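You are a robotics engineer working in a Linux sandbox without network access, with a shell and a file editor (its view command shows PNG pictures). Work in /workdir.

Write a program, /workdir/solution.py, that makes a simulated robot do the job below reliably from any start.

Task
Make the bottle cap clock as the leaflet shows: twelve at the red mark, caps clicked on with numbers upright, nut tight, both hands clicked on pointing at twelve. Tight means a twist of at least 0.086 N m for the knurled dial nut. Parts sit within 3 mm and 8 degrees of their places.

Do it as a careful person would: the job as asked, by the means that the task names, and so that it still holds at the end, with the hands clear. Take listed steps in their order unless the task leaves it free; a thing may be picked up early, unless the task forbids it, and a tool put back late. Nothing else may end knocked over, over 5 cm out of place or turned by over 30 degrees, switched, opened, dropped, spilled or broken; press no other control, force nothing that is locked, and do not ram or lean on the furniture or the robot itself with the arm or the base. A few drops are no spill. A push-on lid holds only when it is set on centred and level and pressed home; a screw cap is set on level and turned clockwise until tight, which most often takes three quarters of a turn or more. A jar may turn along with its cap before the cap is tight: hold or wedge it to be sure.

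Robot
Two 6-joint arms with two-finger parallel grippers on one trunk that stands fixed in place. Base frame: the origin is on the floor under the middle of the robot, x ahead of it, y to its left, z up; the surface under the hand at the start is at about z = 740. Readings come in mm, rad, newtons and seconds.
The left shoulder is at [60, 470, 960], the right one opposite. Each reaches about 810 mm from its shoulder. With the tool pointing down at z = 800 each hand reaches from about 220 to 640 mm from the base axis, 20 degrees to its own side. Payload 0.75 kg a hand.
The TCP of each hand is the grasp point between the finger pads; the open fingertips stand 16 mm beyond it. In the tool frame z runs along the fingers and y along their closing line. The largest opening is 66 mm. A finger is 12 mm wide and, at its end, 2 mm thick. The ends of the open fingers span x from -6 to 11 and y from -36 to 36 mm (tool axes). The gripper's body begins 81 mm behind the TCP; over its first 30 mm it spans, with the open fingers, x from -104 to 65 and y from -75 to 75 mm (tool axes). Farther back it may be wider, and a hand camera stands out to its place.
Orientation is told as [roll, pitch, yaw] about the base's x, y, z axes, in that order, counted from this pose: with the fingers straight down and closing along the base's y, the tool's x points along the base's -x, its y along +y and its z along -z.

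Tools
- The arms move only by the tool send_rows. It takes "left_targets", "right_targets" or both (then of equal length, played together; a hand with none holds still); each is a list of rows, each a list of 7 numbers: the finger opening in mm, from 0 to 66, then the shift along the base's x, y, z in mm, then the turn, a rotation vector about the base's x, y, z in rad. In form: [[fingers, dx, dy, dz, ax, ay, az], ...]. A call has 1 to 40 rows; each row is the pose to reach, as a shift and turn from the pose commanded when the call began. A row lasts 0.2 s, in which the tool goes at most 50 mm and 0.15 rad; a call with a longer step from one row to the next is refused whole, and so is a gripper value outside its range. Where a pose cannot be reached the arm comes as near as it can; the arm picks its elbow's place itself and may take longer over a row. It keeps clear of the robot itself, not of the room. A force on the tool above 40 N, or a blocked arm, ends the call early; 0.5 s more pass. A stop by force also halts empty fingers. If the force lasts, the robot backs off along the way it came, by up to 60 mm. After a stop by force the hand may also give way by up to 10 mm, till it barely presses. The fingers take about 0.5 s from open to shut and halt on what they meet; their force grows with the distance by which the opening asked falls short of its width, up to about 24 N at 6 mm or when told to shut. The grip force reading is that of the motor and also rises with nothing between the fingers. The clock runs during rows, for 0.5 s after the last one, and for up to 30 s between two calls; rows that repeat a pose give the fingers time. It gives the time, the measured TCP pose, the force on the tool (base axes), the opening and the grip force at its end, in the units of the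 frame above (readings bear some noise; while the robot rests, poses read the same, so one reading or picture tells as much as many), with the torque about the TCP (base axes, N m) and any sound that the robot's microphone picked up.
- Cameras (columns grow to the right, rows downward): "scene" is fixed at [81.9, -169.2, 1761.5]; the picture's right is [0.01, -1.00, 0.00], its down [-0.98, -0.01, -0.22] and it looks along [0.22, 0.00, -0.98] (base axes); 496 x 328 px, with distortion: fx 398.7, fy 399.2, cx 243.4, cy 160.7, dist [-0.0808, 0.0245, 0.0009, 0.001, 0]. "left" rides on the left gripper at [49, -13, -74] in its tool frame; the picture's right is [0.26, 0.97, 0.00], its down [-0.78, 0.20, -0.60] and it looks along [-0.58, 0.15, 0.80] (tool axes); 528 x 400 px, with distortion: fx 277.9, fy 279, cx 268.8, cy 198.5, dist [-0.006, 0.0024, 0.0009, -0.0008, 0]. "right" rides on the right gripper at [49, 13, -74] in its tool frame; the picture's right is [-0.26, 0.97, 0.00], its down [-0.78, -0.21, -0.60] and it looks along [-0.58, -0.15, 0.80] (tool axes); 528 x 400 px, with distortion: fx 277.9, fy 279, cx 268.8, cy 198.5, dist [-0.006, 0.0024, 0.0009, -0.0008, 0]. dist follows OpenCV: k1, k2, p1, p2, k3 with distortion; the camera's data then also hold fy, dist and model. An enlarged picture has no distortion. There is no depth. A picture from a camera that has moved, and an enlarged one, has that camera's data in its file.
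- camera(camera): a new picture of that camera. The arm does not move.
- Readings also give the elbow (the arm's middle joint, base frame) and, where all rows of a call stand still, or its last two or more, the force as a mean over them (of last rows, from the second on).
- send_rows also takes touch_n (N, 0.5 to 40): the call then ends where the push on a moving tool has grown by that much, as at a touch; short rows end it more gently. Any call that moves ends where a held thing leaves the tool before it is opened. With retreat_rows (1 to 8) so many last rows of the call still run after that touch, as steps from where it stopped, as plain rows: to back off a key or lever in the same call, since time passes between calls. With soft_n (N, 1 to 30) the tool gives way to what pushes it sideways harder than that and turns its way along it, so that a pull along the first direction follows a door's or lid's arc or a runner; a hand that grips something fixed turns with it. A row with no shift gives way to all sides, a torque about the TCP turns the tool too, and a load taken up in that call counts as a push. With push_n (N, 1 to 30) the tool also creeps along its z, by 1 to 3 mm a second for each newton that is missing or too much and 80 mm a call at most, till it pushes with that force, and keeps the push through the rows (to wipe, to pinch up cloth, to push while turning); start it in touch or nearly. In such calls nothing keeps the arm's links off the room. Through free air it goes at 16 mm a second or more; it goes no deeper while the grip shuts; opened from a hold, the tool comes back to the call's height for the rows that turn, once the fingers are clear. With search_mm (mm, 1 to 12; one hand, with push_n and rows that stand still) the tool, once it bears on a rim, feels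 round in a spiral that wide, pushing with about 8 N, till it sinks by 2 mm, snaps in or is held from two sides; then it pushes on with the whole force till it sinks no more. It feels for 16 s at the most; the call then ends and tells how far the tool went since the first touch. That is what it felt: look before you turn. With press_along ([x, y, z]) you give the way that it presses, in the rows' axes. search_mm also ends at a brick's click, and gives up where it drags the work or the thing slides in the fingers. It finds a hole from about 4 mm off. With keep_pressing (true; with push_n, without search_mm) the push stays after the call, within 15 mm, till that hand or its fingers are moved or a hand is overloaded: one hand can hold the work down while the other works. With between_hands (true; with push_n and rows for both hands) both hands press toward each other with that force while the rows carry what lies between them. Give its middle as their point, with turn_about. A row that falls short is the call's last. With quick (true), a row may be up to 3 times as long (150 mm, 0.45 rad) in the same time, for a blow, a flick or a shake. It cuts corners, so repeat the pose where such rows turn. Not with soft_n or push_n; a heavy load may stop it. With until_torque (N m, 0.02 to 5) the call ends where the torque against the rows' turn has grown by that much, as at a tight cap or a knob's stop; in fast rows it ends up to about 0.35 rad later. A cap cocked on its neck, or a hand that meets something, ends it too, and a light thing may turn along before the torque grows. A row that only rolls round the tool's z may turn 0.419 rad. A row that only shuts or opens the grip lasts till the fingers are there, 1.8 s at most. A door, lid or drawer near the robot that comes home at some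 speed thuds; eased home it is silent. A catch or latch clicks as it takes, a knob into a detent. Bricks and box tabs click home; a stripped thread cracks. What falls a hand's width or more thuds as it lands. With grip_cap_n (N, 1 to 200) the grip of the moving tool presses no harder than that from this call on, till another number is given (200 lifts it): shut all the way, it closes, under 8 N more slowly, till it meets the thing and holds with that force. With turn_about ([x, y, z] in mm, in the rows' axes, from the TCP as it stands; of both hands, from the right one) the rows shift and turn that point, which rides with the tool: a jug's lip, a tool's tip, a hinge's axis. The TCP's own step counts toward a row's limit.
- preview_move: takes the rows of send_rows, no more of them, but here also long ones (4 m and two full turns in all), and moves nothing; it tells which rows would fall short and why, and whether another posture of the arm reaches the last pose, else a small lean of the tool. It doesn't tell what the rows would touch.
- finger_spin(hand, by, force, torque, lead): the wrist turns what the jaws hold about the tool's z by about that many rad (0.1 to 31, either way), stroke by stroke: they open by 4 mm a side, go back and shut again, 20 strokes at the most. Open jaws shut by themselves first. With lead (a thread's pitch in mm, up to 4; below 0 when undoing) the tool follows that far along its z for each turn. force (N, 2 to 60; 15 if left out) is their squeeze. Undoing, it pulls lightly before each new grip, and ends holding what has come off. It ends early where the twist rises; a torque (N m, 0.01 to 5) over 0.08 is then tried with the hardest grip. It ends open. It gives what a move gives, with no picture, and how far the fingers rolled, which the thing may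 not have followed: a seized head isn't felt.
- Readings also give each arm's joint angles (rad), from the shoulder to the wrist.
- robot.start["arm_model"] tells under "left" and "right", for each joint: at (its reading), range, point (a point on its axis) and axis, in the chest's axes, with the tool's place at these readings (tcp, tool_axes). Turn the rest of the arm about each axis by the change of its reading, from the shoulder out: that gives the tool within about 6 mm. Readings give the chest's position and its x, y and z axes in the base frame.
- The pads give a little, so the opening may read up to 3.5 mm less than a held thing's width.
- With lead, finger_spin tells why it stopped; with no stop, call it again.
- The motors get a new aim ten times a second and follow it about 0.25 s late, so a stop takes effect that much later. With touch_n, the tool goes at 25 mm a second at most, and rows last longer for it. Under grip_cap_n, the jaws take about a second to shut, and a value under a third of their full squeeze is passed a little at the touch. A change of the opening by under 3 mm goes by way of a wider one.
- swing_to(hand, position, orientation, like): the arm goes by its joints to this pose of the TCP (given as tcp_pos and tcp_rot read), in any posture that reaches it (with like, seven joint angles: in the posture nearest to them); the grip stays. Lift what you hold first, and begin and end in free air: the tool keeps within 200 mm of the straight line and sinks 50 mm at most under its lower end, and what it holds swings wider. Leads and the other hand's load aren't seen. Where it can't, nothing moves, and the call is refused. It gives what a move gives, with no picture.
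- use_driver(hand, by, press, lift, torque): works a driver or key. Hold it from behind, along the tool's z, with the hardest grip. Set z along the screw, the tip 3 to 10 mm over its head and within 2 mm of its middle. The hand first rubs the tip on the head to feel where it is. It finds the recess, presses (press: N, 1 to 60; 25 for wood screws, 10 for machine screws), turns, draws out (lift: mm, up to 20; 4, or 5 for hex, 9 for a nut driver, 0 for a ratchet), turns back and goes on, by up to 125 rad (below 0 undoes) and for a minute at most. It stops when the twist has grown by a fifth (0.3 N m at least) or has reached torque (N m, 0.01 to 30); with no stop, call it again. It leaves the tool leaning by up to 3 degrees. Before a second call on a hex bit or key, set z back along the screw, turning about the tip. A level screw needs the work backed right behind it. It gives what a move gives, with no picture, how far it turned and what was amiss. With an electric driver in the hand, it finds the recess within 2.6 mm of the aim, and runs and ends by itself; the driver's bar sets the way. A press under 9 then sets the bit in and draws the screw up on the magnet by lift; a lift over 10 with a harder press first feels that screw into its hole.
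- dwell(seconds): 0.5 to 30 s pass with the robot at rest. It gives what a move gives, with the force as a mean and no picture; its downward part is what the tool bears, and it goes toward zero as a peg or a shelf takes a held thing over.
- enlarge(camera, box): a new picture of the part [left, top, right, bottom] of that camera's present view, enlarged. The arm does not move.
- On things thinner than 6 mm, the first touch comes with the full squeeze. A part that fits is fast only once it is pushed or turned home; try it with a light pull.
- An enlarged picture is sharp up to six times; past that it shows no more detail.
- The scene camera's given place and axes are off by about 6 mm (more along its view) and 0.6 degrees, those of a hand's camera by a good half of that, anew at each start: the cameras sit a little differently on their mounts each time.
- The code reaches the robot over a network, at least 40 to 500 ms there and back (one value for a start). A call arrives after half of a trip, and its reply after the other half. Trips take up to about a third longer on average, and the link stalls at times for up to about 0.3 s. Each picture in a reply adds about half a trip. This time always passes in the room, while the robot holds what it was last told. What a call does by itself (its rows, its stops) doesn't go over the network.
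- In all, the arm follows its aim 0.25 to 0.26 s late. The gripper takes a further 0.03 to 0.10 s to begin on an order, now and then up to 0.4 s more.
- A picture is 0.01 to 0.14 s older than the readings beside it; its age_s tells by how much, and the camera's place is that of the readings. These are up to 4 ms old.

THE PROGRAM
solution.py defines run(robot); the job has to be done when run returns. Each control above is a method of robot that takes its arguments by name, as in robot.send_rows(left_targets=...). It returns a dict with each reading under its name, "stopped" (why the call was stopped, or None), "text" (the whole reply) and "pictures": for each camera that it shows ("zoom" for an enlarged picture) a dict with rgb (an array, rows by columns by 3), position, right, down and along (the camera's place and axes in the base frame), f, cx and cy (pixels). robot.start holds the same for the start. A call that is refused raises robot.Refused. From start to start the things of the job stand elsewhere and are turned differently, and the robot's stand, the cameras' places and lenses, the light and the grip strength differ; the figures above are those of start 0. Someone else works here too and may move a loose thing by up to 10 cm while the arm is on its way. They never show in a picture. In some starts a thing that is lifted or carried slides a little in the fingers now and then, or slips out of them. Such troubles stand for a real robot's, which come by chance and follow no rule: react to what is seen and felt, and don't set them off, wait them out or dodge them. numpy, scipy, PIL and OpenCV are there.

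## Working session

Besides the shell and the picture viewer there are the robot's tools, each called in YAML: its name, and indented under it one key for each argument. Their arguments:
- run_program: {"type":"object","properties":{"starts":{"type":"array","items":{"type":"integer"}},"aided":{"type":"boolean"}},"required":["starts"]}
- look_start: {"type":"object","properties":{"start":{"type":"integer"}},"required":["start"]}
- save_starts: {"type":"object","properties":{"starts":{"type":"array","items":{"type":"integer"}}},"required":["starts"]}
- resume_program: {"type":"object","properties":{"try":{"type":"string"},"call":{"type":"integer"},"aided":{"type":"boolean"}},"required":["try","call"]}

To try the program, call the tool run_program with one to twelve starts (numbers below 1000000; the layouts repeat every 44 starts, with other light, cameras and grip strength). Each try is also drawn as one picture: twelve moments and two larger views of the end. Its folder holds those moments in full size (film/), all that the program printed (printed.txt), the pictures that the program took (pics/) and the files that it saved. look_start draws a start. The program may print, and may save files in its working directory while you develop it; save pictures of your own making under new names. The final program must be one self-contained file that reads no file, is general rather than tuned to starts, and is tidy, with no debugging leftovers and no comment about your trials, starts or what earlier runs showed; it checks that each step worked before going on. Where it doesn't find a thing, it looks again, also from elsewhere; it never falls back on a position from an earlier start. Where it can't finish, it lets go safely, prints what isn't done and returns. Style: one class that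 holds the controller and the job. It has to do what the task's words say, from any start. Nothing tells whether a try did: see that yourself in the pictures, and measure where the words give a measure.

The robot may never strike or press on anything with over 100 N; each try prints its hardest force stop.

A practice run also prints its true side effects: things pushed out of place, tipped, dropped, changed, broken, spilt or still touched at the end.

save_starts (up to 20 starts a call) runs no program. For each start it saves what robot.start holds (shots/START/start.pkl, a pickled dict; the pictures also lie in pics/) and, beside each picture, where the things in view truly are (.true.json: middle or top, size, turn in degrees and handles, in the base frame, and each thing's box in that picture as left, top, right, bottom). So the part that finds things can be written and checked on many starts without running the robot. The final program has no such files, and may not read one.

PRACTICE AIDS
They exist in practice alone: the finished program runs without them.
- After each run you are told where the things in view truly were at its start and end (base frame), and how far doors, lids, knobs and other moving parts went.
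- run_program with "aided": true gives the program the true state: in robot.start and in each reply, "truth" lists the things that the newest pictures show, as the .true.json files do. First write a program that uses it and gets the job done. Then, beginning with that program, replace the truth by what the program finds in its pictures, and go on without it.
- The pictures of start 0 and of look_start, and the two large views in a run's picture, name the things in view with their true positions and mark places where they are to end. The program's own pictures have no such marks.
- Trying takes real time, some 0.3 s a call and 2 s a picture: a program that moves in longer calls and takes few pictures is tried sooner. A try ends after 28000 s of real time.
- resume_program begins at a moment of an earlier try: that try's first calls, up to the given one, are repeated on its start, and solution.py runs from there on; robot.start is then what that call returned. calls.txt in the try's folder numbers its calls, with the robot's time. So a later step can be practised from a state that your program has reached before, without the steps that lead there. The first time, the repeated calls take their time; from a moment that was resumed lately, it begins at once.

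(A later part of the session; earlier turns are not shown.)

```bash
cd /workdir && cat src/50_ctl.py
```

```text
# ------------------------------------------------------- controller and job

FACE_Z = 775.0                                           # the dial's face, until it is measured
STIFFNESS = np.array([240, 240, 240, 70, 80, 40]) * 1e3  # N mm per rad
SAG = 2500 / STIFFNESS                                   # rad per unit of weight_on_joints
DEAD_BAND = np.array([5, 10, 6, 3.5, 3, 4.5]) * 1e-3     # friction, as an angle of the command
ROW_SHIFT, ROW_TURN = 45.0, 0.14
CLEAR = 40                                               # height over the face for moving about
VIEW_POINT = np.array([-14.0, 0, 105])                   # well in sight, in the tool's frame

EASY_REACH, UPRIGHT_REACH = 645, 570                     # from a shoulder, leaning a little or not at all
DIAL_LEEWAY = 75                                         # how far the dial may be drawn from its place
POST_TOP = -12.5                                         # the top of a waiting part, from the face
PRESS_OPENING = 9                                        # fingertips this far apart clear the pin
NUT_POINT = np.array([3, 0, TOUCH_Z])                    # the nut's axis between the fingertips
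STROKE = 2.6                                             # the wrist rolls this far to either side
TIGHT, NUT_TWIST = 0.086, 0.125                          # N m: what is asked for, and what is aimed at
NUT_RISE = 0.24                                          # N m more for each rad past its seat
LIKENESS = {"cap": 0.6, "washer": 0.58, "nut": 0.58, "hand": 0.45}  # a match worth a closer look

# The estimate holds 18 errors an arm (joint zeros, sag under weight, camera mount) and the dial.
ARM_ERRORS = np.array([0.035] * 6 + [0.001, 0.01, 0.02, 0.02, 0.02, 0.001] + [4] * 3 + [0.006] * 3)
DIAL, DIAL_PLACE = slice(36, 40), [36, 37, 39]


class Setback(Exception):
    """A step did not work out; it may be tried again after a new look."""


class ClockBuilder:
    def __init__(self, robot):
        self.robot = robot
        start = robot.start
        self.arms = [make_arm(name, start["arm_model"][name], np.array(start["chest position"]))
                     for name in ("left", "right")]
        self.estimate = np.zeros(40)
        self.covariance = np.diag(np.r_[ARM_ERRORS, ARM_ERRORS, 100, 100, 3, 1] ** 2)
        self.clicked = False
        self.take_readings(start)
        for index, arm in enumerate(self.arms):
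            arm.errors = slice(18 * index, 18 * index + 18)
            arm.lens = make_view(start["pictures"][arm.name])
            arm.command = forward(arm, arm.q)[0]
            arm.nominal_mount = invert(arm.command) @ arm.lens.pose
            arm.bias, arm.band = np.zeros(6), DEAD_BAND.copy()
            arm.opening, arm.in_step, arm.parked, arm.calibrated, arm.sights = 66.0, False, False, False, []
            arm.part = arm.held = arm.taken_from = None
        self.parts = make_parts()
        self.pin = new_part("dial's pin", "pin", 1.7, 6, 5, 21.5 * UP, (0, 0, 0))
        self.dial_known, self.dial_home, self.nearest_x, self.last_seen = False, None, None, None

    # ---- readings and the arms' true poses

    def take_readings(self, reply):
        """Sharpens the noisy joint angles with the tool's pose, and listens for a part's click."""
        self.reply = reply
        for line in reply.get("text", "").splitlines():
            if line.startswith("heard") and ("snap" in line or "pop" in line):
                self.clicked = line.rfind("snap") > line.rfind("pop")
        for arm in self.arms:
            q = np.array(reply[f"{arm.name}_joint angles"])[TURNING_JOINTS] * arm.signs
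            tool = forward(arm, q)[0]
            rotation = Rotation.from_euler("xyz", reply[f"{arm.name}_tcp_rot"]).as_matrix() @ TOOL_DOWN
            weights = np.array([10] * 3 + [1500] * 3)
            error = np.r_[reply[f"{arm.name}_tcp_pos"] - tool[:3, 3], turn_vector(rotation @ tool[:3, :3].T)]
            slope = jacobian(arm, q) * weights[:, None]
            arm.q = q + np.linalg.solve(slope.T @ slope + 1e6 * np.eye(6), slope.T @ (error * weights))
            arm.width = reply[f"{arm.name}_gripper_width"]
        return reply

    def joint_errors(self, arm, q, estimate=None):
        errors = (self.estimate if estimate is None else estimate)[arm.errors]
        return errors[:6] + errors[6:12] * weight_on_joints(arm, q)

    def tool(self, arm, q=None, estimate=None):
        """Where the tool truly is at these joint readings."""
        q = arm.q if q is None else q
        return forward(arm, q + self.joint_errors(arm, q, estimate))[0]

    def mount(self, arm, estimate=None):
        """The camera's pose in the tool's frame."""
        return arm.nominal_mount @ nudge((self.estimate if estimate is None else estimate)[arm.errors][12:])

    def dial(self, estimate=None):
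        x, y, z, yaw = (self.estimate if estimate is None else estimate)[DIAL]
        return pose([x, y, FACE_Z + z], about_z(yaw))

    def joints_for(self, arm, tool):
        """The joint readings at which the tool truly has this pose, or None."""
        q = backward(arm, tool)
        return None if q is None else q - self.joint_errors(arm, q)

    def strain(self, arm, tool):
        """How near a pose is to the arm's limits: 0 is at ease, from 1 on it is not to be used."""
        q = self.joints_for(arm, tool)
        if q is None:
            return np.inf
        return max(0, (q[1] - 0.95) / 0.17, (0.9 - q[2]) / 0.35, (q[2] - 2.3) / 0.3, (0.55 - q[4]) / 0.3,
                   (q[4] - 1.8) / 0.3, (abs(q[3]) - 0.8) / 0.6, (abs(q[5]) - 2.2) / 0.6)

    def learn(self, misfit, noise):
        """Corrects the estimate so that `misfit`, a function of it, comes to zero."""
        x = self.estimate
        for _ in range(3):
            error, slope = slopes(misfit, x, 1e-5)
            gain = self.covariance @ slope.T @ np.linalg.inv(slope @ self.covariance @ slope.T + noise)
            x = self.estimate - gain @ (error + slope @ (self.estimate - x))
        self.estimate = x
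        self.covariance = self.covariance - gain @ slope @ self.covariance

    # ---- moving

    def aim(self, arm, q):
        """The joint command that holds the arm at these readings against its weight."""
        return q + arm.bias - SAG * weight_on_joints(arm, q)

    def load(self, arm, force, point):
        """How far the joint commands must lie beyond a contact to press on it with a force."""
        return jacobian(arm, arm.q, point)[:3].T @ force / STIFFNESS

    def send(self, arm, commands, opening=None, **options):
        """Plays joint commands, one a row; steps that are too long are split."""
        if opening is not None:
            arm.opening = float(np.clip(opening, 0, 66))
        poses, last = [], arm.command
        for q in commands:
            goal = forward(arm, np.clip(q, arm.limits[:, 0] + 0.005, arm.limits[:, 1] - 0.005))[0]
            step = np.r_[goal[:3, 3] - last[:3, 3], turn_vector(goal[:3, :3] @ last[:3, :3].T)]
            count = int(max(size(step[:3]) / ROW_SHIFT, size(step[3:]) / ROW_TURN)) + 1
            poses += [pose(last[:3, 3] + step[:3] * k / count, turn(step[3:] * k / count) @ last[:3, :3])
                      for k in range(1, count + 1)]
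            last = goal
        for first in range(0, len(poses), 40):
            batch = poses[first:first + 40]
            rows = [[arm.opening, *(goal[:3, 3] - arm.command[:3, 3]).tolist(),
                     *turn_vector(goal[:3, :3] @ arm.command[:3, :3].T).tolist()] for goal in batch]
            reply = self.take_readings(self.robot.send_rows(**{f"{arm.name}_targets": rows}, **options))
            arm.command = batch[-1]
            if reply["stopped"] or "out of reach" in reply["text"]:
                self.lose_step(arm)
                raise Setback(reply["stopped"] or f"the {arm.name} arm fell short")
            if arm.part and not self.holds(arm):
                raise Setback(f"the {arm.part.name} is no longer between the fingers")

    def holds(self, arm):
        return arm.part is not None and arm.width > arm.part.radius

    def lose_step(self, arm):
        """Notes that the robot has changed the arm's command by itself."""
        arm.command, arm.in_step = forward(arm, self.aim(arm, arm.q))[0], False

    def get_in_step(self, arm):
        """Gives the arm an absolute command, so that the shifts of later rows are exact. In free air."""
        arm.bias[:] = 0
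        tool = forward(arm, self.aim(arm, arm.q))[0]
        like = np.zeros(7)
        like[TURNING_JOINTS] = arm.q * arm.signs
        angles = Rotation.from_matrix(tool[:3, :3] @ TOOL_DOWN).as_euler("xyz")
        self.take_readings(self.robot.swing_to(hand=arm.name, position=tool[:3, 3].tolist(),
                                               orientation=angles.tolist(), like=like.tolist()))
        arm.command, arm.in_step = tool, True

    def path(self, arm, goals, speed):
        """Joint readings along straight lines through tool poses, one a row, easing in and out."""
        path = [arm.q]
        for goal in goals:
            first, last = path[-1], self.joints_for(arm, goal)
            if last is None:
                raise Setback(f"the {arm.name} arm cannot reach {goal[:3, 3].round()}")
            start = self.tool(arm, first)[:3, 3]
            count = int(max(size(goal[:3, 3] - start) / (0.2 * speed), np.abs(last - first).max() / 0.1)) + 2
            for share in np.arange(1, count + 1) / count:
                share -= 0.5 * np.sin(2 * np.pi * share) / (2 * np.pi)
                q = first + (last - first) * share
                on_line = self.joints_for(arm, pose(start + (goal[:3, 3] - start) * share, self.tool(arm, q)[:3, :3]))
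                path.append(q if on_line is None or np.abs(on_line - q).max() > 0.5 else on_line)
        return np.array(path[1:])

    def follow(self, arm, path, opening=None, free=True):
        """Follows joint readings, leading each joint by its friction; in free air it learns from the miss."""
        start = arm.q
        steps = np.diff(np.vstack([start, path]), axis=0)
        lead = np.clip(steps * len(path) / 0.0015, -1, 1)
        commands = [self.aim(arm, q) + way * arm.band for q, way in zip(path, lead)]
        self.send(arm, commands + [commands[-1], self.aim(arm, path[-1])], opening)
        if free:
            miss, travel = path[-1] - arm.q, np.abs(path[-1] - start)
            stuck = np.abs(arm.q - start) < 0.0007
            miss = np.clip(miss + stuck * lead[-1] * 0.0015, -0.012, 0.012) * (travel > 0.0012)
            arm.bias += miss * np.where(travel > 0.03, 0.5, 0.3)
            arm.band = np.clip(arm.band + 0.15 * miss * lead[-1], 0.3 * DEAD_BAND, 2.2 * DEAD_BAND)

    def glide(self, arm, *goals, speed=150, opening=None, free=True):
        self.follow(arm, self.path(arm, goals, speed), opening, free)

    def lifted(self, tool):
        """A tool pose raised, if need be, so that the fingertips pass over the clock."""
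        return raised(tool, max(0, self.dial()[2, 3] + CLEAR - apply(tool, TIP)[2]))

    def travel(self, arm, goal, opening=None):
        """Goes up, across and down to a tool pose, after the other arm has made room."""
        for other in self.arms:
            if other is not arm and not other.parked:
                self.park(other)
        self.rise(arm)
        arm.parked = False
        over = self.lifted(goal)
        self.glide(arm, *([over, goal] if over[2, 3] > goal[2, 3] + 1 else [goal]), opening=opening)

    def rise(self, arm):
        tool = self.tool(arm)
        if self.lifted(tool)[2, 3] > tool[2, 3] + 4:
            self.glide(arm, self.lifted(tool), speed=80, free=False)
        if not arm.in_step:
            self.get_in_step(arm)

    def park(self, arm):
        self.rise(arm)
        self.glide(arm, tool_pose([340, 400 * arm.side, 920], 0, 0, TIP))
        arm.parked = True

    def settle(self, arm, goal, point, across, upward, tries=12):
        """Brings a point of the tool within `across` and `upward` of where a tool pose has it.

        The shoulder and elbow move in coarse jerks, so the wrist alone does the last millimetres.
        """
        for attempt in range(tries + 1):
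            tool = self.tool(arm)
            shift = apply(goal, point) - apply(tool, point)
            twist = turn_vector(goal[:3, :3] @ tool[:3, :3].T)
            coarse = abs(shift[2]) > upward or size(shift[:2]) > 3 or size(twist[:2]) > 0.025
            if not coarse and size(shift[:2]) < across and abs(twist[2]) < 0.02:
                return True
            if attempt == tries:
                return False
            weights = np.array([1, 1, 1 if coarse else 0.1, 60, 60, 60])
            moving = np.array([coarse] * 3 + [True] * 3)
            for _ in range(2):
                slope = jacobian(arm, arm.q, point) * weights[:, None] * moving
                step = np.linalg.solve(slope.T @ slope + 400 * np.eye(6), slope.T @ (np.r_[shift, twist] * weights))
                moving &= np.abs(step) > [0.002, 0.001, 0.003, 0.0005, 0.0005, 0.008]
            self.follow(arm, np.array([arm.q + step * moving]))

    def set_fingers(self, arm, opening, **options):
        rows = 2 + int(abs(opening - arm.width) / 30)
        self.send(arm, [self.aim(arm, arm.q)] * rows, opening, **options)

    # ---- looking

    def look(self, arm, points=None, margin=0):
        """A picture of the hand's camera, enlarged to some points and a margin if they are given."""
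        if points is None:
            picture = self.robot.camera(camera=arm.name)["pictures"][arm.name]
        else:
            points = apply(invert(self.tool(arm) @ self.mount(arm)), points)
            pixels, shape = project(arm.lens, points), arm.lens.shape
            span = np.ptp(pixels, axis=0) + 2 * margin * arm.lens.focal / max(points[:, 2].min(), 20)
            half = np.clip((span / shape).max(), 1 / 6, 1) * shape / 2
            middle = np.clip((pixels.min(0) + pixels.max(0)) / 2, half, shape - half)
            box = np.round(np.r_[middle - half, middle + half]).astype(int).tolist()
            picture = self.robot.enlarge(camera=arm.name, box=box)["pictures"]["zoom"]
        view = make_view(picture)
        q = backward(arm, view.pose @ invert(arm.nominal_mount))
        if q is not None and np.abs(q - arm.q).max() < 0.05:
            arm.q = q
        view.q = arm.q
        hide_fingers(view, self.mount(arm), arm.width)
        return view

    def camera(self, arm, view, estimate=None):
        """Where the hand's camera truly was for a picture."""
        return self.tool(arm, view.q, estimate) @ self.mount(arm, estimate)

    def learn_from_fingers(self, arm):
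        """Finds where the camera sits on the hand from its own fingertips. Over the bright dial."""
        view = self.look(arm, apply(self.tool(arm), [TIP]), arm.width / 2 + 6)
        view.hidden *= 0
        edge = finger_edge(arm.width)
        fit = fit_outline(view, invert(self.mount(arm)), lambda eye: [edge], [3, 3, 3, 1e-3, 1e-3, 1e-3],
                          (30, 16, 8, 4, 2, 2), TIP)
        if fit.share < 0.6:
            return False
        seen = apply(fit.frame, TIP)
        self.learn(lambda estimate: apply(self.mount(arm, estimate), seen) - TIP, np.eye(3) * 0.25 ** 2)
        return True

    def dial_misfit(self, arm, view, frame, estimate=None):
        """How far the dial of the estimate lies from a frame fitted in a picture, near the fingertips."""
        pivot = apply(invert(frame) @ invert(self.mount(arm)), TIP)
        gap = invert(frame) @ invert(self.camera(arm, view, estimate)) @ self.dial(estimate)
        return np.r_[apply(gap, pivot) - pivot, turn_vector(gap[:3, :3])]

    def see_dial(self, arm):
        """Fits the dial in a new picture and learns from it. Gives its pose as seen from here, or None."""
        view = self.look(arm)
        if arm.part:
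            hide(view, apply(invert(self.mount(arm)) @ arm.held, 1.1 * hull_of(arm.part)))
        bare = [part.hour for part in self.parts if part.hour and not part.done]
        expected = invert(self.camera(arm, view)) @ self.dial()
        pivot = apply(invert(self.dial()) @ self.tool(arm), TIP)
        spread, least = ([4, 4, 0.5, 0.004, 0.004, 0.03], 30) if arm.calibrated else ([5, 5, 5, 0.03, 0.03, 0.03], 60)
        fit = fit_outline(view, expected, dial_outline(bare), spread, (10, 8, 6, 4, 3, 2, 2), pivot)
        if not (self.dial_known and is_dial(fit, least)):
            debug('dial?', fit.counts, view=view, arm=arm, fit=fit)
            under = invert(self.camera(arm, view)) @ pose([*apply(self.tool(arm), VIEW_POINT)[:2], self.dial()[2, 3]])
            fit = seek_dial(view, under, bare, [3, 3, 10, 0.06, 0.06, 0.01])
            if fit is None:
                return None

        def misfit(estimate):
            return self.dial_misfit(arm, view, fit.frame, estimate)

        if arm.calibrated:
            self.covariance[DIAL_PLACE, DIAL_PLACE] += 0.7 ** 2, 0.7 ** 2, 0.004 ** 2
        noise = np.diag(np.array([0.4] * 3 + [0.002] * 3) ** 2) * max(1, 250 / fit.hits)
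        error, slope = slopes(misfit, self.estimate, 1e-5)
        if not self.dial_known or error @ np.linalg.solve(slope @ self.covariance @ slope.T + noise, error) > 25:
            seen = self.camera(arm, view) @ fit.frame
            debug('dial moved', seen[:3, 3] - self.dial()[:3, 3], np.degrees(yaw_of(seen)), fit.counts)
            self.estimate[DIAL_PLACE] = *seen[:2, 3], yaw_of(seen)
            self.covariance[DIAL_PLACE, DIAL_PLACE] += 100 ** 2, 100 ** 2, 1
            self.dial_known = True
        self.learn(misfit, noise)
        if not arm.calibrated:
            arm.sights.append((view, fit.frame))
        return self.camera(arm, view) @ fit.frame
```

```bash
cd /workdir && cat src/60_job.py
```

```text
    # ---- finding the dial and the parts

    def go_to_view(self, place, turn_by=0, arms=None):
        """Takes the arm that is most at ease to where it overlooks a place. None if neither can."""
        views = []
        for arm in arms or self.arms:
            away = place - arm.shoulder
            for lean in (-0.3, -0.1, 0.1, 0.3):
                goal = tool_pose(place, np.arctan2(away[1], away[0]) + turn_by * (lean < 0.2), lean, VIEW_POINT)
                views.append((self.strain(arm, goal), lean + size(away) / 1000, goal, arm))
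        strain, _, goal, arm = min(views, key=lambda view: view[0] + view[1])
        if strain > 1:
            return None
        self.travel(arm, goal, opening=None if arm.part else 66)
        return arm

    def find_dial(self, arms=None):
        """Looks for the dial where it was, and then all over the table."""
        spots = [(x, y) for y in (-50, 70, -170, 200, -300) for x in (440, 330, 540)]
        if self.dial_known:
            last = self.dial()[:2, 3]
            spots = [last] + sorted(spots, key=lambda spot: size(spot - last))
        for x, y in spots:
            for turn_by in (0, 1):
                arm = self.go_to_view(np.array([x, y, self.dial()[2, 3]]), turn_by, arms)
                if arm and self.see_dial(arm) is not None:
                    return
        raise Setback("the dial is nowhere to be seen")

    def calibrate(self, arm):
        """Learns an arm's errors from pictures of the dial in many postures."""
        before = self.estimate.copy(), self.covariance.copy()
        for _ in range(4):
            self.estimate, self.covariance = before[0].copy(), before[1].copy()
            arm.sights, fingers_seen = [], 0
            self.find_dial([arm])
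            away = (self.dial()[:3, 3] - arm.shoulder) * [1, 1, 0]
            heading = np.arctan2(away[1], away[0])
            for turn_by, lean, back, height in ((0, 0, 30, 90), (-1.3, 0, 20, 80), (1.3, 0, 20, 80), (0, 0.5, 50, 70),
                                                (0.6, 0.5, 40, 60), (-0.6, 0.5, 40, 60), (2.2 * arm.side, 0, 40, 70),
                                                (0, -0.2, 70, 70), (0, 0.2, 0, 60), (0, 0, 30, 45)):
                goals = [tool_pose(self.dial()[:3, 3] - away / size(away) * (back + more) + UP * height,
                                   heading + turn_by, lean, TIP) for more in range(0, 100, 20)]
                goal = next((goal for goal in goals if self.strain(arm, goal) < 1), None)
                if goal is not None:
                    self.travel(arm, goal, opening=40)
                    if turn_by == 0 and lean == 0 or not fingers_seen:
                        fingers_seen += self.learn_from_fingers(arm)
                    self.see_dial(arm)
            misfits = [size(self.dial_misfit(arm, *sight)[:3]) for sight in arm.sights]
            debug('calibrated', arm.name, fingers_seen, np.round(misfits, 1), self.estimate[DIAL])
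            if fingers_seen and len(misfits) >= 6 and max(misfits) < 2:
                arm.calibrated, arm.sights = True, []
                return
        raise Setback(f"the {arm.name} arm's pictures of the dial do not agree")

    def survey(self, parts, near=None):
        """Looks over the table, nearest to a place first, until it has seen all these parts."""
        middle = self.dial()[:3, 3]
        spots = [middle + [x, y, POST_TOP] for xs in ((-5, -75), (60, -130))
                 for y in (240, -230, -310, 320, 130, -130, 0) for x in xs]
        if near is not None:
            spots = sorted(spots, key=lambda spot: size(spot[:2] - near[:2]))
            spots.insert(0, np.array([*near[:2], middle[2]]))
        for turn_by in (0, 1.2, -1.2):
            for spot in spots:
                if arm := self.go_to_view(spot, turn_by):
                    self.identify(arm, spot)
                    debug('survey', arm.name, spot, [part.name for part in parts if part.pose is None])
                if all(part.pose is not None for part in parts):
                    return

    def identify(self, arm, spot):
        """Enlarges whatever looks like a missing part in the hand's picture, and notes the parts it finds."""
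        view = self.look(arm)
        debug(None, view=view, arm=arm)
        camera, dial = self.camera(arm, view), self.dial()[:3, 3]
        loose = [part for part in self.parts if not part.done]
        missing = {(part.kind, part.colour): part for part in loose if part.pose is None}
        for (kind, colour), sample_part in missing.items():
            alike = [part for part in loose if (part.kind, part.colour) == (kind, colour)]
            for on_dial in (False, True):
                level = pose([*spot[:2], dial[2] + (sample_part.height if on_dial else POST_TOP)])
                for frame in spot_part(view, sample_part, invert(camera) @ level, 170, 8, LIKENESS[kind]):
                    guess = camera @ frame
                    off_middle = size(guess[:2, 3] - dial[:2])
                    if (off_middle < DIAL_RADIUS if on_dial else off_middle > DIAL_RADIUS + 10) and any(
                            part.pose is None for part in alike) and not self.is_taken(guess):
                        self.read_part(arm, alike, guess)

    def is_taken(self, guess):
        """Whether a part is known to lie at this place."""
        places = [self.dial() @ part.seat if part.done else part.pose
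                  for part in self.parts if part.hour or not part.done]
        return any(size(place[:2, 3] - guess[:2, 3]) < 15 for place in places if place is not None)

    def read_part(self, arm, alike, guess):
        """Tells from an enlarged picture which of some like parts lies at a place, if any."""
        part = alike[0]
        view = self.look(arm, apply(guess, hull_of(part)), 14 if part.kind == "hand" else 6)
        camera = self.camera(arm, view)
        frame, reach, turned, ways = invert(camera) @ guess, 5, np.pi, [np.eye(4)]
        if part.kind == "hand":
            middle = hull_of(part)[:, 0].max() - 20
            reach, turned, ways = 16, 0.15, [np.eye(4), pose([middle, 0, 0], about_z(np.pi))]
        fits = [(fit.share, fit, part) for part in alike for way in ways
                if (fit := seek_part(view, part, frame @ way, reach, turned, (3, 5, 0.005)))]
        fit = None
        if fits:
            _, fit, part = max(fits, key=lambda entry: entry[0])
            part.pose = camera @ fit.frame
        debug(None, view=view, arm=arm, part=part, fit=fit, expected=guess)

    def see_part(self, arm, part, expected, reach, turned, spread):
        """A part's pose from an enlarged picture of where it is expected, or None."""
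        view = self.look(arm, apply(expected, hull_of(part)), reach + 2)
        camera = self.camera(arm, view)
        frame = invert(camera) @ expected
        fit = fit_part(view, part, frame, spread)
        if fit is None or fit.share < 0.75:
            other = seek_part(view, part, frame, reach + 3, turned, np.array(spread) * [1, 2, 2])
            fit = other if fit is None or other and other.share > fit.share + 0.05 else fit
        debug(None, view=view, arm=arm, part=part, fit=fit, expected=expected)
        return fit and camera @ fit.frame

    # ---- choosing grips

    def obstacles(self, but):
        """What stands on the table, as upright cylinders: x, y, radius and top."""
        x, y, z = self.dial()[:3, 3]
        things = [(x, y, DIAL_RADIUS, z)] + [(x, y, 4, z + 21.5)] * (but.kind == "cap")
        for part in self.parts:
            where = self.dial() @ part.seat if part.done else part.pose
            if part.hour and part is not but:
                things.append((*apply(self.dial(), peg_place(part.hour))[:2], PEG_RADIUS, z + PEG_HEIGHT))
            if part is not but and where is not None:
                for along in range(-16, 70, 8) if part.kind == "hand" else [0]:
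                    x, y, top = apply(where, [along, 0, 0])
                    things.append((x, y, part.radius, top))
        return np.array(things)

    def crowding(self, arm, tool, opening, things):
        """How hard a tool pose is: under 1 if the arm reaches it and nothing is in the way."""
        strain = max(self.strain(arm, tool), self.strain(arm, raised(tool, 25)))
        if strain >= 1:
            return strain
        points = apply(tool, gripper_points(opening, self.mount(arm)))
        things = things[things[:, 3] > points[:, 2].min() + 0.8]
        gaps = np.maximum(np.linalg.norm(points[:, None, :2] - things[:, :2], axis=2) - things[:, 2],
                          points[:, 2:] - things[:, 3])
        return max(strain, (5 - gaps.min(initial=5)) / 4)

    def plan(self, part, targets, most_lean=0.6, pressing=False):
        """The easiest arm, grip and target for carrying a part to one of some poses. None if there is none."""
        things, best = self.obstacles(part), (np.inf, None)
        depth, opening = (0, PRESS_OPENING) if pressing else (part.depth, 2 * part.radius + 9)
        headings = np.arange(24) * np.pi / 12
        if part.kind == "hand" and not pressing:
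            headings = np.add.outer([0, np.pi], [0, -0.15, 0.15, -0.3, 0.3]).ravel()
        for lean in (0, 0.15, -0.15, 0.3, -0.3, 0.4, 0.5, 0.6):
            for arm in self.arms if lean <= most_lean else []:
                for heading in headings:
                    base = 1.5 * abs(lean) + 0.05 * abs(wrap(yaw_of(part.pose) + heading + 0.5 * arm.side))
                    if base >= best[0]:
                        continue
                    grip = grip_for(depth, heading, lean)
                    at_pick = self.crowding(arm, part.pose @ grip, opening, things)
                    for target in targets if at_pick < 1 else []:
                        worst = max(at_pick, self.crowding(arm, raised(target @ grip, part.heights[-1]), opening, things))
                        if worst < 1 and base + worst < best[0]:
                            best = base + worst, (arm, grip, target)
        return best[1]

    # ---- handling a part

    def approach(self, arm, part, grip, opening):
        """Brings the fingers round a part that lies at its pose, looking at it on the way."""
        self.travel(arm, raised(part.pose @ grip, 22), opening=max(opening + 12, 40))
        for height, reach in ((22, 8), (0, 2)):
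            seen = self.see_part(arm, part, part.pose, reach, 0.3, (2, 3 if height else 1, 0.01))
            if seen is None and height:
                self.last_seen, part.pose = part.pose[:3, 3], None
                raise Setback(f"the {part.name} is not where it was")
            if seen is not None:
                debug('  seen', height, seen[:3, 3] - part.pose[:3, 3])
                part.pose = pose(seen[:3, 3], about_z(yaw_of(part.pose if is_round(part) else seen)))
            goal = part.pose @ grip
            if height:
                self.glide(arm, raised(goal, 10), opening=opening)
                self.settle(arm, raised(goal, 10), TIP, 1.5, 2)
                self.glide(arm, goal, speed=30)
            ok = self.settle(arm, raised(goal, -0.2), TIP, *((1.5, 1.5) if height else (0.7, 0.7)))
        debug('  at grip', ok, apply(self.tool(arm), TIP) - apply(goal, TIP))

    def pick(self, arm, part, grip):
        """Takes a part between the fingers."""
        self.approach(arm, part, grip, 2 * part.radius + 10)
        held = invert(self.tool(arm)) @ part.pose
        self.set_fingers(arm, 0)
        debug('  width', arm.width)
        if not (-2.2 if part.hour else -3.6) < arm.width - 2 * part.radius < 1.5:
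            raise Setback(f"the fingers did not close well on the {part.name}")
        arm.part, arm.held, arm.taken_from, part.pose = part, held, part.pose, None

    def see_held(self, arm):
        """Measures anew how the part lies between the fingers."""
        part, before = arm.part, arm.held
        spread = (1.5, 1, 0.05) if part.hour else (1.5, 0.3, 0.02)
        seen = self.see_part(arm, part, self.tool(arm) @ before, 3, 0.4, spread)
        if seen is not None:
            arm.held = invert(self.tool(arm)) @ seen
        change = invert(before) @ arm.held
        debug('  held', arm.width, seen is not None, change[:3, 3], turn_vector(change[:3, :3]) * 57.3)
        return seen is not None

    def line_up(self, arm, target):
        """Brings the held part just over a pose in the dial's frame. Gives the tool's pose for setting it there."""
        part = arm.part
        for _ in range(4):
            goal, seen = self.dial() @ target @ invert(arm.held), False
            if self.crowding(arm, raised(goal, part.heights[-1]), 2 * part.radius + 7, self.obstacles(part)) > 1.3:
                raise Setback(f"the {part.name} cannot be brought to its place with this grip")
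            self.travel(arm, raised(goal, part.heights[0] + 9))
            for across, upward in ((1.5, 1.5), (0.6 if part.hour else 0.3, 1.2)):
                dial = self.see_dial(arm)
                if dial is None or size(self.gap(arm, dial @ target @ invert(arm.held), TIP)[:2]) > 10:
                    self.find_dial([arm])
                    break
                debug('  dial', dial[:3, 3] - self.dial()[:3, 3])
                seen |= self.see_held(arm)
                goal, point = dial @ target @ invert(arm.held), apply(arm.held, -UP * part.height)
                ok = self.settle(arm, raised(goal, part.heights[0] + 2.5), point, across, upward)
            else:
                debug('  hover', ok, self.gap(arm, goal, point))
                if not seen:
                    raise Setback(f"the {part.name} lies askew between the fingers")
                return goal, point
        raise Setback("the dial cannot be made out from close by")

    def gap(self, arm, goal, point):
        """How far a point of the tool is from where a tool pose has it."""
        return apply(self.tool(arm), point) - apply(goal, point)

    def sink(self, arm, goal, point, enough, feel=False):
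        """Lowers the tool lightly until it is `enough` over a pose or meets something. Gives the height left.

        With `feel` it seeks a way on where it is held up.
        """
        height, misses = self.gap(arm, goal, point)[2], 0
        while height > enough and misses <= (3 if feel else 1):
            if misses and feel:
                self.circle_round(arm, goal, point, 0.6 * misses)
            self.glide(arm, raised(goal, max(self.gap(arm, goal, point)[2] - 4, -1.5)), speed=15, free=False)
            before, height = height, self.gap(arm, goal, point)[2]
            misses = misses + 1 if height > before - 0.7 else 0
            debug('   down', self.gap(arm, goal, point))
        return height

    def circle_round(self, arm, goal, point, radius):
        """Rubs a point of the tool round its goal with the wrist alone, bearing down lightly."""
        angles = np.arange(21) * np.pi / 4
        radii = radius * np.minimum(1, np.minimum(angles, angles[-1] - angles) / 2)
        shifts = np.c_[radii * np.cos(angles), radii * np.sin(angles)] - self.gap(arm, goal, point)[:2]
        slope = jacobian(arm, arm.q, point)
        steps = np.zeros((len(angles), 6))
        steps[:, 3:5] = np.linalg.solve(slope[:2, 3:5], shifts.T).T
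        down = np.linalg.solve(slope, [0, 0, -3, 0, 0, 0])
        lead = np.clip(np.diff(steps, axis=0, prepend=0) / 0.001, -1, 1) + np.sign(down) * [0, 1, 1, 0, 0, 0]
        self.send(arm, self.aim(arm, arm.q) + down + steps + lead * arm.band)
        debug('   felt', radius, self.gap(arm, goal, point))

    def push(self, arm, goal, point, forces):
        """Presses down over a tool pose with ever more force, until a click is heard."""
        for force in forces:
            if self.clicked:
                return
            q = self.joints_for(arm, raised(goal, self.gap(arm, goal, point)[2]))
            self.send(arm, [self.aim(arm, arm.q if q is None else q) + self.load(arm, -UP * force, point)] * 3)
            debug('   push', force, self.gap(arm, goal, point))

    def let_go(self, arm):
        """Opens the fingers without pulling at what they hold, and draws them up."""
        part, arm.part = arm.part, None
        self.send(arm, [self.aim(arm, arm.q) + self.load(arm, -2.5 * UP, TIP)] * 3, 2 * part.radius + 8)
        part.pose = self.tool(arm) @ arm.held
        self.glide(arm, raised(self.tool(arm), 24), speed=60, free=False)

    def set_down(self, arm, where):
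        """Lays the held part on whatever is at a pose."""
        goal, point = where @ invert(arm.held), apply(arm.held, -UP * arm.part.height)
        self.travel(arm, raised(goal, 8))
        self.settle(arm, raised(goal, 5), point, 1, 1.5)
        self.sink(arm, goal, point, 0.5)
        self.let_go(arm)

    def put_on(self, arm, target):
        """Sets the held part onto its peg or the shaft, and clicks it home if it is a cap or a hand."""
        part = arm.part
        for _ in range(3):
            goal, point = self.line_up(arm, target)
            self.clicked = False
            if self.sink(arm, goal, point, part.heights[-1], feel=not part.hour) < part.heights[1]:
                break
        else:
            raise Setback(f"the {part.name} does not go on")
        if not is_round(part):
            self.push(arm, goal, point, (5, 9, 13))
        self.let_go(arm)

    def press_home(self, part):
        """Presses on a part's top with the fingertips."""
        plan = self.plan(part, [part.pose], pressing=True)
        if plan is None:
            raise Setback(f"no finger reaches the {part.name}")
        arm, grip, _ = plan
        goal, point = part.pose @ grip, invert(grip)[:3, 3]
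        self.travel(arm, raised(goal, 14), opening=PRESS_OPENING)
        self.settle(arm, raised(goal, 9 if part.name == "hour hand" else 4), point, 0.7, 1.5)
        self.clicked = False
        self.sink(arm, goal, point, 0.5)
        self.push(arm, goal, point, (8, 14, 20, 26))
        self.glide(arm, raised(goal, 24), speed=60, free=False)
        self.set_fingers(arm, 44)
        return arm

    def misplacement(self, arm, part):
        """Sees where a part lies, and gives its pose relative to its seat. None if it is not near there."""
        height = part.pose[2, 3] - (self.dial() @ part.seat)[2, 3] if part.kind == "nut" else 0
        for turn_by in (0.5, -0.5, None):
            dial = self.see_dial(arm)
            if dial is not None:
                part.pose = self.see_part(arm, part, raised(dial @ part.seat, height), 4, 0.4, (2, 2, 0.04))
                if part.pose is not None:
                    error = invert(dial @ part.seat) @ part.pose
                    debug('  result', error[:3, 3], turn_vector(error[:3, :3]) * 57.3, self.clicked)
                    return error
            if turn_by is not None:
                arm = self.go_to_view((self.dial() @ part.seat)[:3, 3] - 25 * UP, turn_by) or arm
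        self.last_seen, part.pose = (self.dial() @ part.seat)[:3, 3], None
        return None

    def twist_on(self, arm, idle, step):
        """Turns the gripped nut through one stroke of the wrist. Gives the twist that it has taken.

        `idle` collects the torque readings of a nut that runs freely.
        """
        start, width = arm.q, arm.width
        middle = apply(forward(arm, start)[0], NUT_POINT)
        command = self.aim(arm, start) + self.load(arm, -6 * UP, NUT_POINT)
        q, twist, most = start, 0, 0
        while q[5] < STROKE - 0.01 and twist < NUT_TWIST:
            angle = min(STROKE - q[5], step if twist < 0.06 else max(0.06, (NUT_TWIST + 0.01 - twist) / NUT_RISE))
            rows, count = [], int(angle / 0.13) + 1
            for _ in range(count):
                last, q = q, q + [0, 0, 0, 0, 0, angle / count]
                drift = middle - apply(forward(arm, q)[0], NUT_POINT)
                q[3:5] += np.linalg.solve(jacobian(arm, q, NUT_POINT)[:2, 3:5], drift[:2])
                rows.append(command + q - start + np.clip((q - last) / 0.001, -1, 1) * arm.band)
            torques = []
            while not torques or len(torques) < 4 and torques[0] - np.median(idle) > 0.05:
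                self.send(arm, rows[-1:] if torques else rows + rows[-1:])
                torques.append(self.reply[f"{arm.name}_torque"][2])
            twist = np.mean(torques) - np.median(idle)
            most = max(most, twist if len(torques) > 1 else 0)
            idle.append(torques[0])
            debug('   twist', q[5], twist, arm.width, apply(forward(arm, arm.q)[0], NUT_POINT) - middle)
            if width - arm.width > 1.5 or size((apply(forward(arm, arm.q)[0], NUT_POINT) - middle)[:2]) > 2.5:
                break
        return most

    def tighten(self, nut):
        """Screws the nut down stroke by stroke, until it has taken the twist that makes it tight."""
        def grip(arm, roll):
            away = nut.pose[:3, 3] - arm.shoulder
            return tool_pose(-UP * nut.depth, np.arctan2(away[1], away[0]) - roll - yaw_of(nut.pose), 0, NUT_POINT)

        self.bring_dial([nut], UPRIGHT_REACH)
        arm = min(self.arms, key=lambda arm: self.strain(arm, nut.pose @ grip(arm, 0)))
        if self.strain(arm, nut.pose @ grip(arm, 0)) > 1.2:
            raise Setback("no hand can stand upright over the nut")
        self.approach(arm, nut, grip(arm, -STROKE), 29)
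        idle, slips = [0.05], 0
        for _ in range(20):
            height = nut.pose[2, 3] - (self.dial() @ nut.seat)[2, 3]
            self.set_fingers(arm, 0)
            if arm.width < 17:
                raise Setback("the fingers did not close well on the nut")
            twist = self.twist_on(arm, idle, 1.3 if height > 2.5 else 0.35)
            debug(' stroke', height, twist, np.median(idle))
            self.send(arm, [self.aim(arm, arm.q) + self.load(arm, -2.5 * UP, TIP)] * 3, 30)
            slips += twist > TIGHT + 0.012
            tight = height < 2.2 and (twist >= NUT_TWIST or slips >= 3)
            if not tight:
                self.follow(arm, np.linspace(arm.q, np.r_[arm.q[:5], -STROKE], 8)[1:], free=False)
            seen = self.see_part(arm, nut, raised(nut.pose, -0.5), 4, 0, (2, 1, 0.01))
            if seen is not None:
                self.estimate[DIAL_PLACE[:2]] = seen[:2, 3]
                nut.pose = pose(seen[:3, 3])
            if tight:
                self.glide(arm, raised(self.tool(arm), 24), speed=60, free=False)
                return arm
            if seen is None:
                raise Setback("the nut is not to be seen between the fingers")
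            self.settle(arm, nut.pose @ grip(arm, -STROKE), NUT_POINT, 0.6, 0.9)
        raise Setback("the nut does not get tight")

    def move_dial(self, place):
        """Draws the dial by its pin to another place."""
        pin = self.pin
        pin.pose = self.dial() @ pin.seat
        plan = self.plan(pin, [pose([*place, pin.pose[2, 3]], pin.pose[:3, :3])])
        if plan is None:
            return
        arm, grip, target = plan
        self.travel(arm, raised(pin.pose @ grip, 12), opening=24)
        dial = self.see_dial(arm)
        if dial is None or size(dial[:2, 3] - pin.pose[:2, 3]) > 15:
            raise Setback("the dial is not where it was")
        goal = dial @ pin.seat @ grip
        self.glide(arm, goal, speed=40)
        self.settle(arm, goal, TIP, 1, 1)
        self.set_fingers(arm, 0)
        start = self.tool(arm)
        if arm.width > 0.5:
            self.glide(arm, pose(target[:3, 3] - pin.pose[:3, 3]) @ start, speed=25, free=False)
        debug('  dragged', arm.width, self.tool(arm)[:3, 3] - start[:3, 3])
        self.estimate[DIAL_PLACE[:2]] += (apply(self.tool(arm), TIP) - apply(start, TIP))[:2]
        self.covariance[DIAL_PLACE, DIAL_PLACE] += 3 ** 2, 3 ** 2, 0.05 ** 2
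        self.set_fingers(arm, 24)
        self.find_dial([arm])
        for part in self.parts:
            if part.pose is not None and size(part.pose[:2, 3] - dial[:2, 3]) < DIAL_RADIUS:
                part.pose = self.dial() @ invert(dial) @ part.pose
```

```bash
cd /workdir && cat src/70_steps.py dev/dbg.py dev/full.py mk.sh res.sh dev/show.py
```

```text
    # ---- the job

    def bring_dial(self, parts, reach=EASY_REACH):
        """Draws the dial to where the seats of these parts are within a reach, if that gains enough."""
        dial, shoulders = self.dial(), np.array([arm.shoulder[:2] for arm in self.arms])
        beside = [(part.pose[:2, 3], part.radius, size(part.pose[:2, 3] - dial[:2, 3]))
                  for part in self.parts if not part.done and part.pose is not None]

        def trouble(middle):
            excess = []
            for part in parts:
                reaches = np.linalg.norm(middle + (dial[:3, :3] @ part.seat[:3, 3])[:2] - shoulders, axis=1)
                if not part.hour and part.pose is not None:
                    reaches = reaches[np.linalg.norm(part.pose[:2, 3] - shoulders, axis=1).argmin()]
                excess.append(max(reaches.min() - reach, 0))
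            return size(excess) + 0.1 * size(middle - dial[:2, 3]) + 0.4 * max(size(middle - self.dial_home) - 45, 0)

        def is_free(middle):
            way = np.linspace(dial[:2, 3], middle, 5)[1:]
            return (size(middle - self.dial_home) <= DIAL_LEEWAY
                    and min(self.nearest_x, dial[0, 3]) <= middle[0] <= dial[0, 3]
                    and all(np.linalg.norm(way - place, axis=1).min() > min(DIAL_RADIUS + radius + 14, distance)
                            for place, radius, distance in beside if distance > DIAL_RADIUS))

        shifts = np.arange(-100, 101, 5)
        places = filter(is_free, (dial[:2, 3] + [x, y] for x in shifts for y in shifts))
        best = min(places, key=trouble, default=dial[:2, 3])
        debug('bring', dial[:2, 3], best, trouble(dial[:2, 3]), trouble(best))
        if trouble(best) < trouble(dial[:2, 3]) - 15:
            self.move_dial(best)

    def hand_over(self, cap):
        """Lays a cap on the dial's face, as upright as may be, where both arms reach it. False if it cannot."""
        dial = self.dial()
        place = dial[:3, 3] + [-42, 0, cap.height]
        askew = abs(wrap(yaw_of(cap.pose) - yaw_of(dial))) if size(cap.pose[:2, 3] - place[:2]) < 15 else np.inf
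        for turn_by in (0, 0.4, 0.8, 1.3, 2):
            targets = [pose(place, about_z(yaw_of(dial) + side * turn_by)) for side in (-1, 1)]
            if turn_by < askew - 0.2 and (plan := self.plan(cap, targets, 0.4)):
                arm, grip, target = plan
                debug('hand over', cap.name, arm.name, lean_of(grip @ pose(rotation=TOOL_DOWN)), turn_by)
                self.pick(arm, cap, grip)
                self.find_dial([arm])
                self.set_down(arm, self.dial() @ invert(dial) @ target)
                return True
        return False

    def carry(self, part):
        """Carries a part toward its seat. Gives the arm if that has put it there."""
        self.bring_dial([other for other in self.parts if not other.done and other.kind == part.kind])
        yaws = np.arange(12) * np.pi / 6 if is_round(part) else [0]
        seats = [self.dial() @ part.seat @ pose(rotation=about_z(yaw)) for yaw in yaws]
        plan = self.plan(part, seats, 0.5)
        if plan is None and part.hour and self.hand_over(part):
            return None
        plan = plan or self.plan(part, seats)
        if plan is None:
            raise Setback(f"no arm can carry the {part.name} to its place")
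        arm, grip, target = plan
        debug('plan', part.name, arm.name, lean_of(grip @ pose(rotation=TOOL_DOWN)), np.degrees(yaw_of(part.pose @ grip @ pose(rotation=TOOL_DOWN))))
        target = invert(self.dial()) @ target
        self.pick(arm, part, grip)
        self.put_on(arm, target)
        return arm

    def advance(self, part):
        """Takes the next steps with a part. True once it is seen to be fast in its place."""
        if part.pose is None:
            self.survey([part], self.last_seen)
            self.find_dial()
        if part.pose is None:
            raise Setback(f"the {part.name} is nowhere to be seen")
        self.clicked, error = False, invert(self.dial() @ part.seat) @ part.pose
        if not is_near_seat(part, error):
            arm = self.carry(part)
            if arm is None:
                return False
            error = self.misplacement(arm, part)
            if not is_near_seat(part, error):
                return False
        if part.kind == "nut":
            error = self.misplacement(self.tighten(part), part)
        elif not (is_round(part) or self.clicked and is_seated(part, error)):
            error = self.misplacement(self.press_home(part), part)
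        return is_seated(part, error)

    def recover(self):
        """Empties the hands and lifts them after a setback."""
        for arm in self.arms:
            if self.holds(arm):
                try:
                    self.set_down(arm, arm.taken_from)
                except Setback:
                    pass
            if arm.part:
                self.last_seen, arm.part = apply(self.tool(arm), TIP), None
            if not arm.parked:
                self.set_fingers(arm, max(arm.width + 9, 30))
                self.rise(arm)

    def persist(self, step, *arguments):
        """Repeats a step until it tells that it is done, starting afresh after each setback."""
        reason = None
        for _ in range(9):
            try:
                if reason:
                    self.recover()
                reason = None
                if step(*arguments):
                    return
            except Setback as setback:
                reason = setback
                debug('SETBACK', setback)
        raise reason or Setback("a part does not stay in its place")

    def prepare(self):
        """Gets to know the arms' errors, the dial and the parts."""
        for arm in self.arms:
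            self.park(arm)
        for arm in reversed(self.arms):
            if not arm.calibrated:
                self.calibrate(arm)
        self.survey(self.parts)
        self.dial_home = self.dial()[:2, 3]
        rows = sorted(part.pose[0, 3] for part in self.parts if part.hour and part.pose is not None)
        self.nearest_x = rows[2] + 25 if len(rows) > 8 else self.dial_home[0]
        return True

    def assemble(self, part):
        self.persist(self.advance, part)
        part.done = True

    def build(self):
        try:
            self.persist(self.prepare)
            for part in self.parts:
                self.assemble(part)
        except Setback as reason:
            print(f"Stopped, because {reason}.")
        self.persist(self.withdraw)
        undone = [part.name for part in self.parts if not part.done]
        print(f"Not done: {', '.join(undone)}." if undone else "The clock is made.")

    def withdraw(self):
        """Lets go of everything and takes both hands clear."""
        self.recover()
        for arm in self.arms:
            self.park(arm)
        return True


def run(robot):
    ClockBuilder(robot).build()

import pickle, time as _time, os
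np.set_printoptions(precision=2,suppress=True,linewidth=200)
LOG=[]; SPY=None; OUT=open('trace.txt','w',buffering=1)
def say(*a,loud=False):
    print(*a,file=OUT)
    if loud: print(*a)
def debug(tag,*a,view=None,arm=None,part=None,fit=None,**kw):
    if tag is not None: say(f'{SPY.t:.0f}s #{SPY.n}',tag,*[round(float(x),2) if isinstance(x,float) else x for x in a],loud=tag in('SETBACK','END'))
    if view is not None:
        c=SPY.c; pic=dict(SPY.pic); pic['rgb']=cv2.imencode('.png',pic['rgb'])[1]
        LOG.append(dict(tag=tag or ('part' if part else 'survey'),n=SPY.n,pic=pic,C=c.camera(arm,view),mount=c.mount(arm),D=c.dial(),width=arm.width,arm=arm.name,name=part and part.name,F=fit and fit.frame,counts=fit and fit.counts,**kw))
class Spy:
    def __init__(s,rb): s.rb=rb; s.start=rb.start; s.Refused=rb.Refused; s.n=0; s.pic=None; s.t=0; s.truth=None; s.replies=[]; s.c=None
    def __getattr__(s,name):
        def call(**kw):
            r=getattr(s.rb,name)(**kw); s.n+=1; s.t=r.get('time',s.t)
            if r.get('pictures'): s.pic=list(r['pictures'].values())[0]
            if r.get('truth'): s.truth=r['truth']
            s.replies.append((name,{k:v for k,v in kw.items()},{k:v for k,v in r.items() if k not in('pictures','truth')}))
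            ex=[l for l in r['text'].split('\n') if not l.startswith(('left_','right_','chest','time','taken','stops so far')) and 'joints allow' not in l and 'of its own' not in l]
            if (ex or r['stopped']): say(f'  [{s.n}] {name}',ex)
            return r
        return call
def snapshot(c):
    d={k:v for k,v in c.__dict__.items() if k not in('robot','reply')}; outs=[p.outline for p in c.parts]
    for p in c.parts: p.outline=None
    pickle.dump(d,open(f'state_{SPY.n}.pkl','wb'))
    for p,o in zip(c.parts,outs): p.outline=o
def restore(rb,run,n):
    c=ClockBuilder.__new__(ClockBuilder); c.__dict__.update(pickle.load(open(f'/workdir/runs/{run}/state_{n}.pkl','rb'))); c.robot=rb; rb.n=n
    for p,f in zip(c.parts,make_parts()):
        for k,v in f.__dict__.items():
            if k not in('pose','done'): setattr(p,k,v)
    c.pin.heights=(0,0,0)
    return c
_assemble=ClockBuilder.assemble
def _asm(c,part):
    snapshot(c); debug('=====',part.name); _assemble(c,part)
ClockBuilder.assemble=_asm
RESUME=None
def run(robot):
    global SPY
    SPY=rb=Spy(robot); rb.c=c=restore(rb,*RESUME) if RESUME else ClockBuilder(rb)
    try: body(c,rb)
    finally: pickle.dump(LOG,open('log.pkl','wb')); pickle.dump(rb.replies,open('replies.pkl','wb'))
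def body(c,rb): c.build()
#!/bin/bash
cd /workdir; cat src/[0-9]*.py "$@" > solution.py; python3 -c "import solution"
#!/bin/bash
# res.sh RUN CALL extras...
cd /workdir; r=$1; n=$2; shift 2; echo "RESUME=('$r',$n)" > /tmp/res.py; ./mk.sh dev/dbg.py "$@" /tmp/res.py; rm -f trace.txt
import sys; sys.path.insert(0,'/workdir'); sys.path.insert(0,'/workdir/dev')
from t2 import *
def load(run):
    log=[e for e in pickle.load(open(f'runs/{run}/log.pkl','rb')) if 'pic' in e]
    for e in log:
        if e['pic']['rgb'].ndim<3: e['pic']['rgb']=cv2.imdecode(e['pic']['rgb'],1)
    return log
def view_of(e):
    v=make_view(e['pic']); hide_fingers(v,e['mount'],e['width']); return v
if __name__=='__main__':
    log=load(sys.argv[1]); sel=sys.argv[4:]; ims=[]
    for i,e in enumerate(log):
        rng=[s for s in sel if '-' in s]
        if sel and not(e['tag'] in sel or str(e.get('name')) in sel or str(e['n']) in sel or any(int(s.split('-')[0])<=e['n']<=int(s.split('-')[1]) for s in rng)): continue
        im=draw(e['pic'],view_of(e),part_of(e['name']),e['F']) if e.get('F') is not None and e.get('name') else e['pic']['rgb'][::-1,::-1,::-1].copy()
        cv2.putText(im,f"{e['n']} {e['tag']} {e.get('name')}",(4,22),0,.8,(0,255,0),2); ims.append(im)
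    mont(ims,int(sys.argv[2]),w=int(sys.argv[3]))
```

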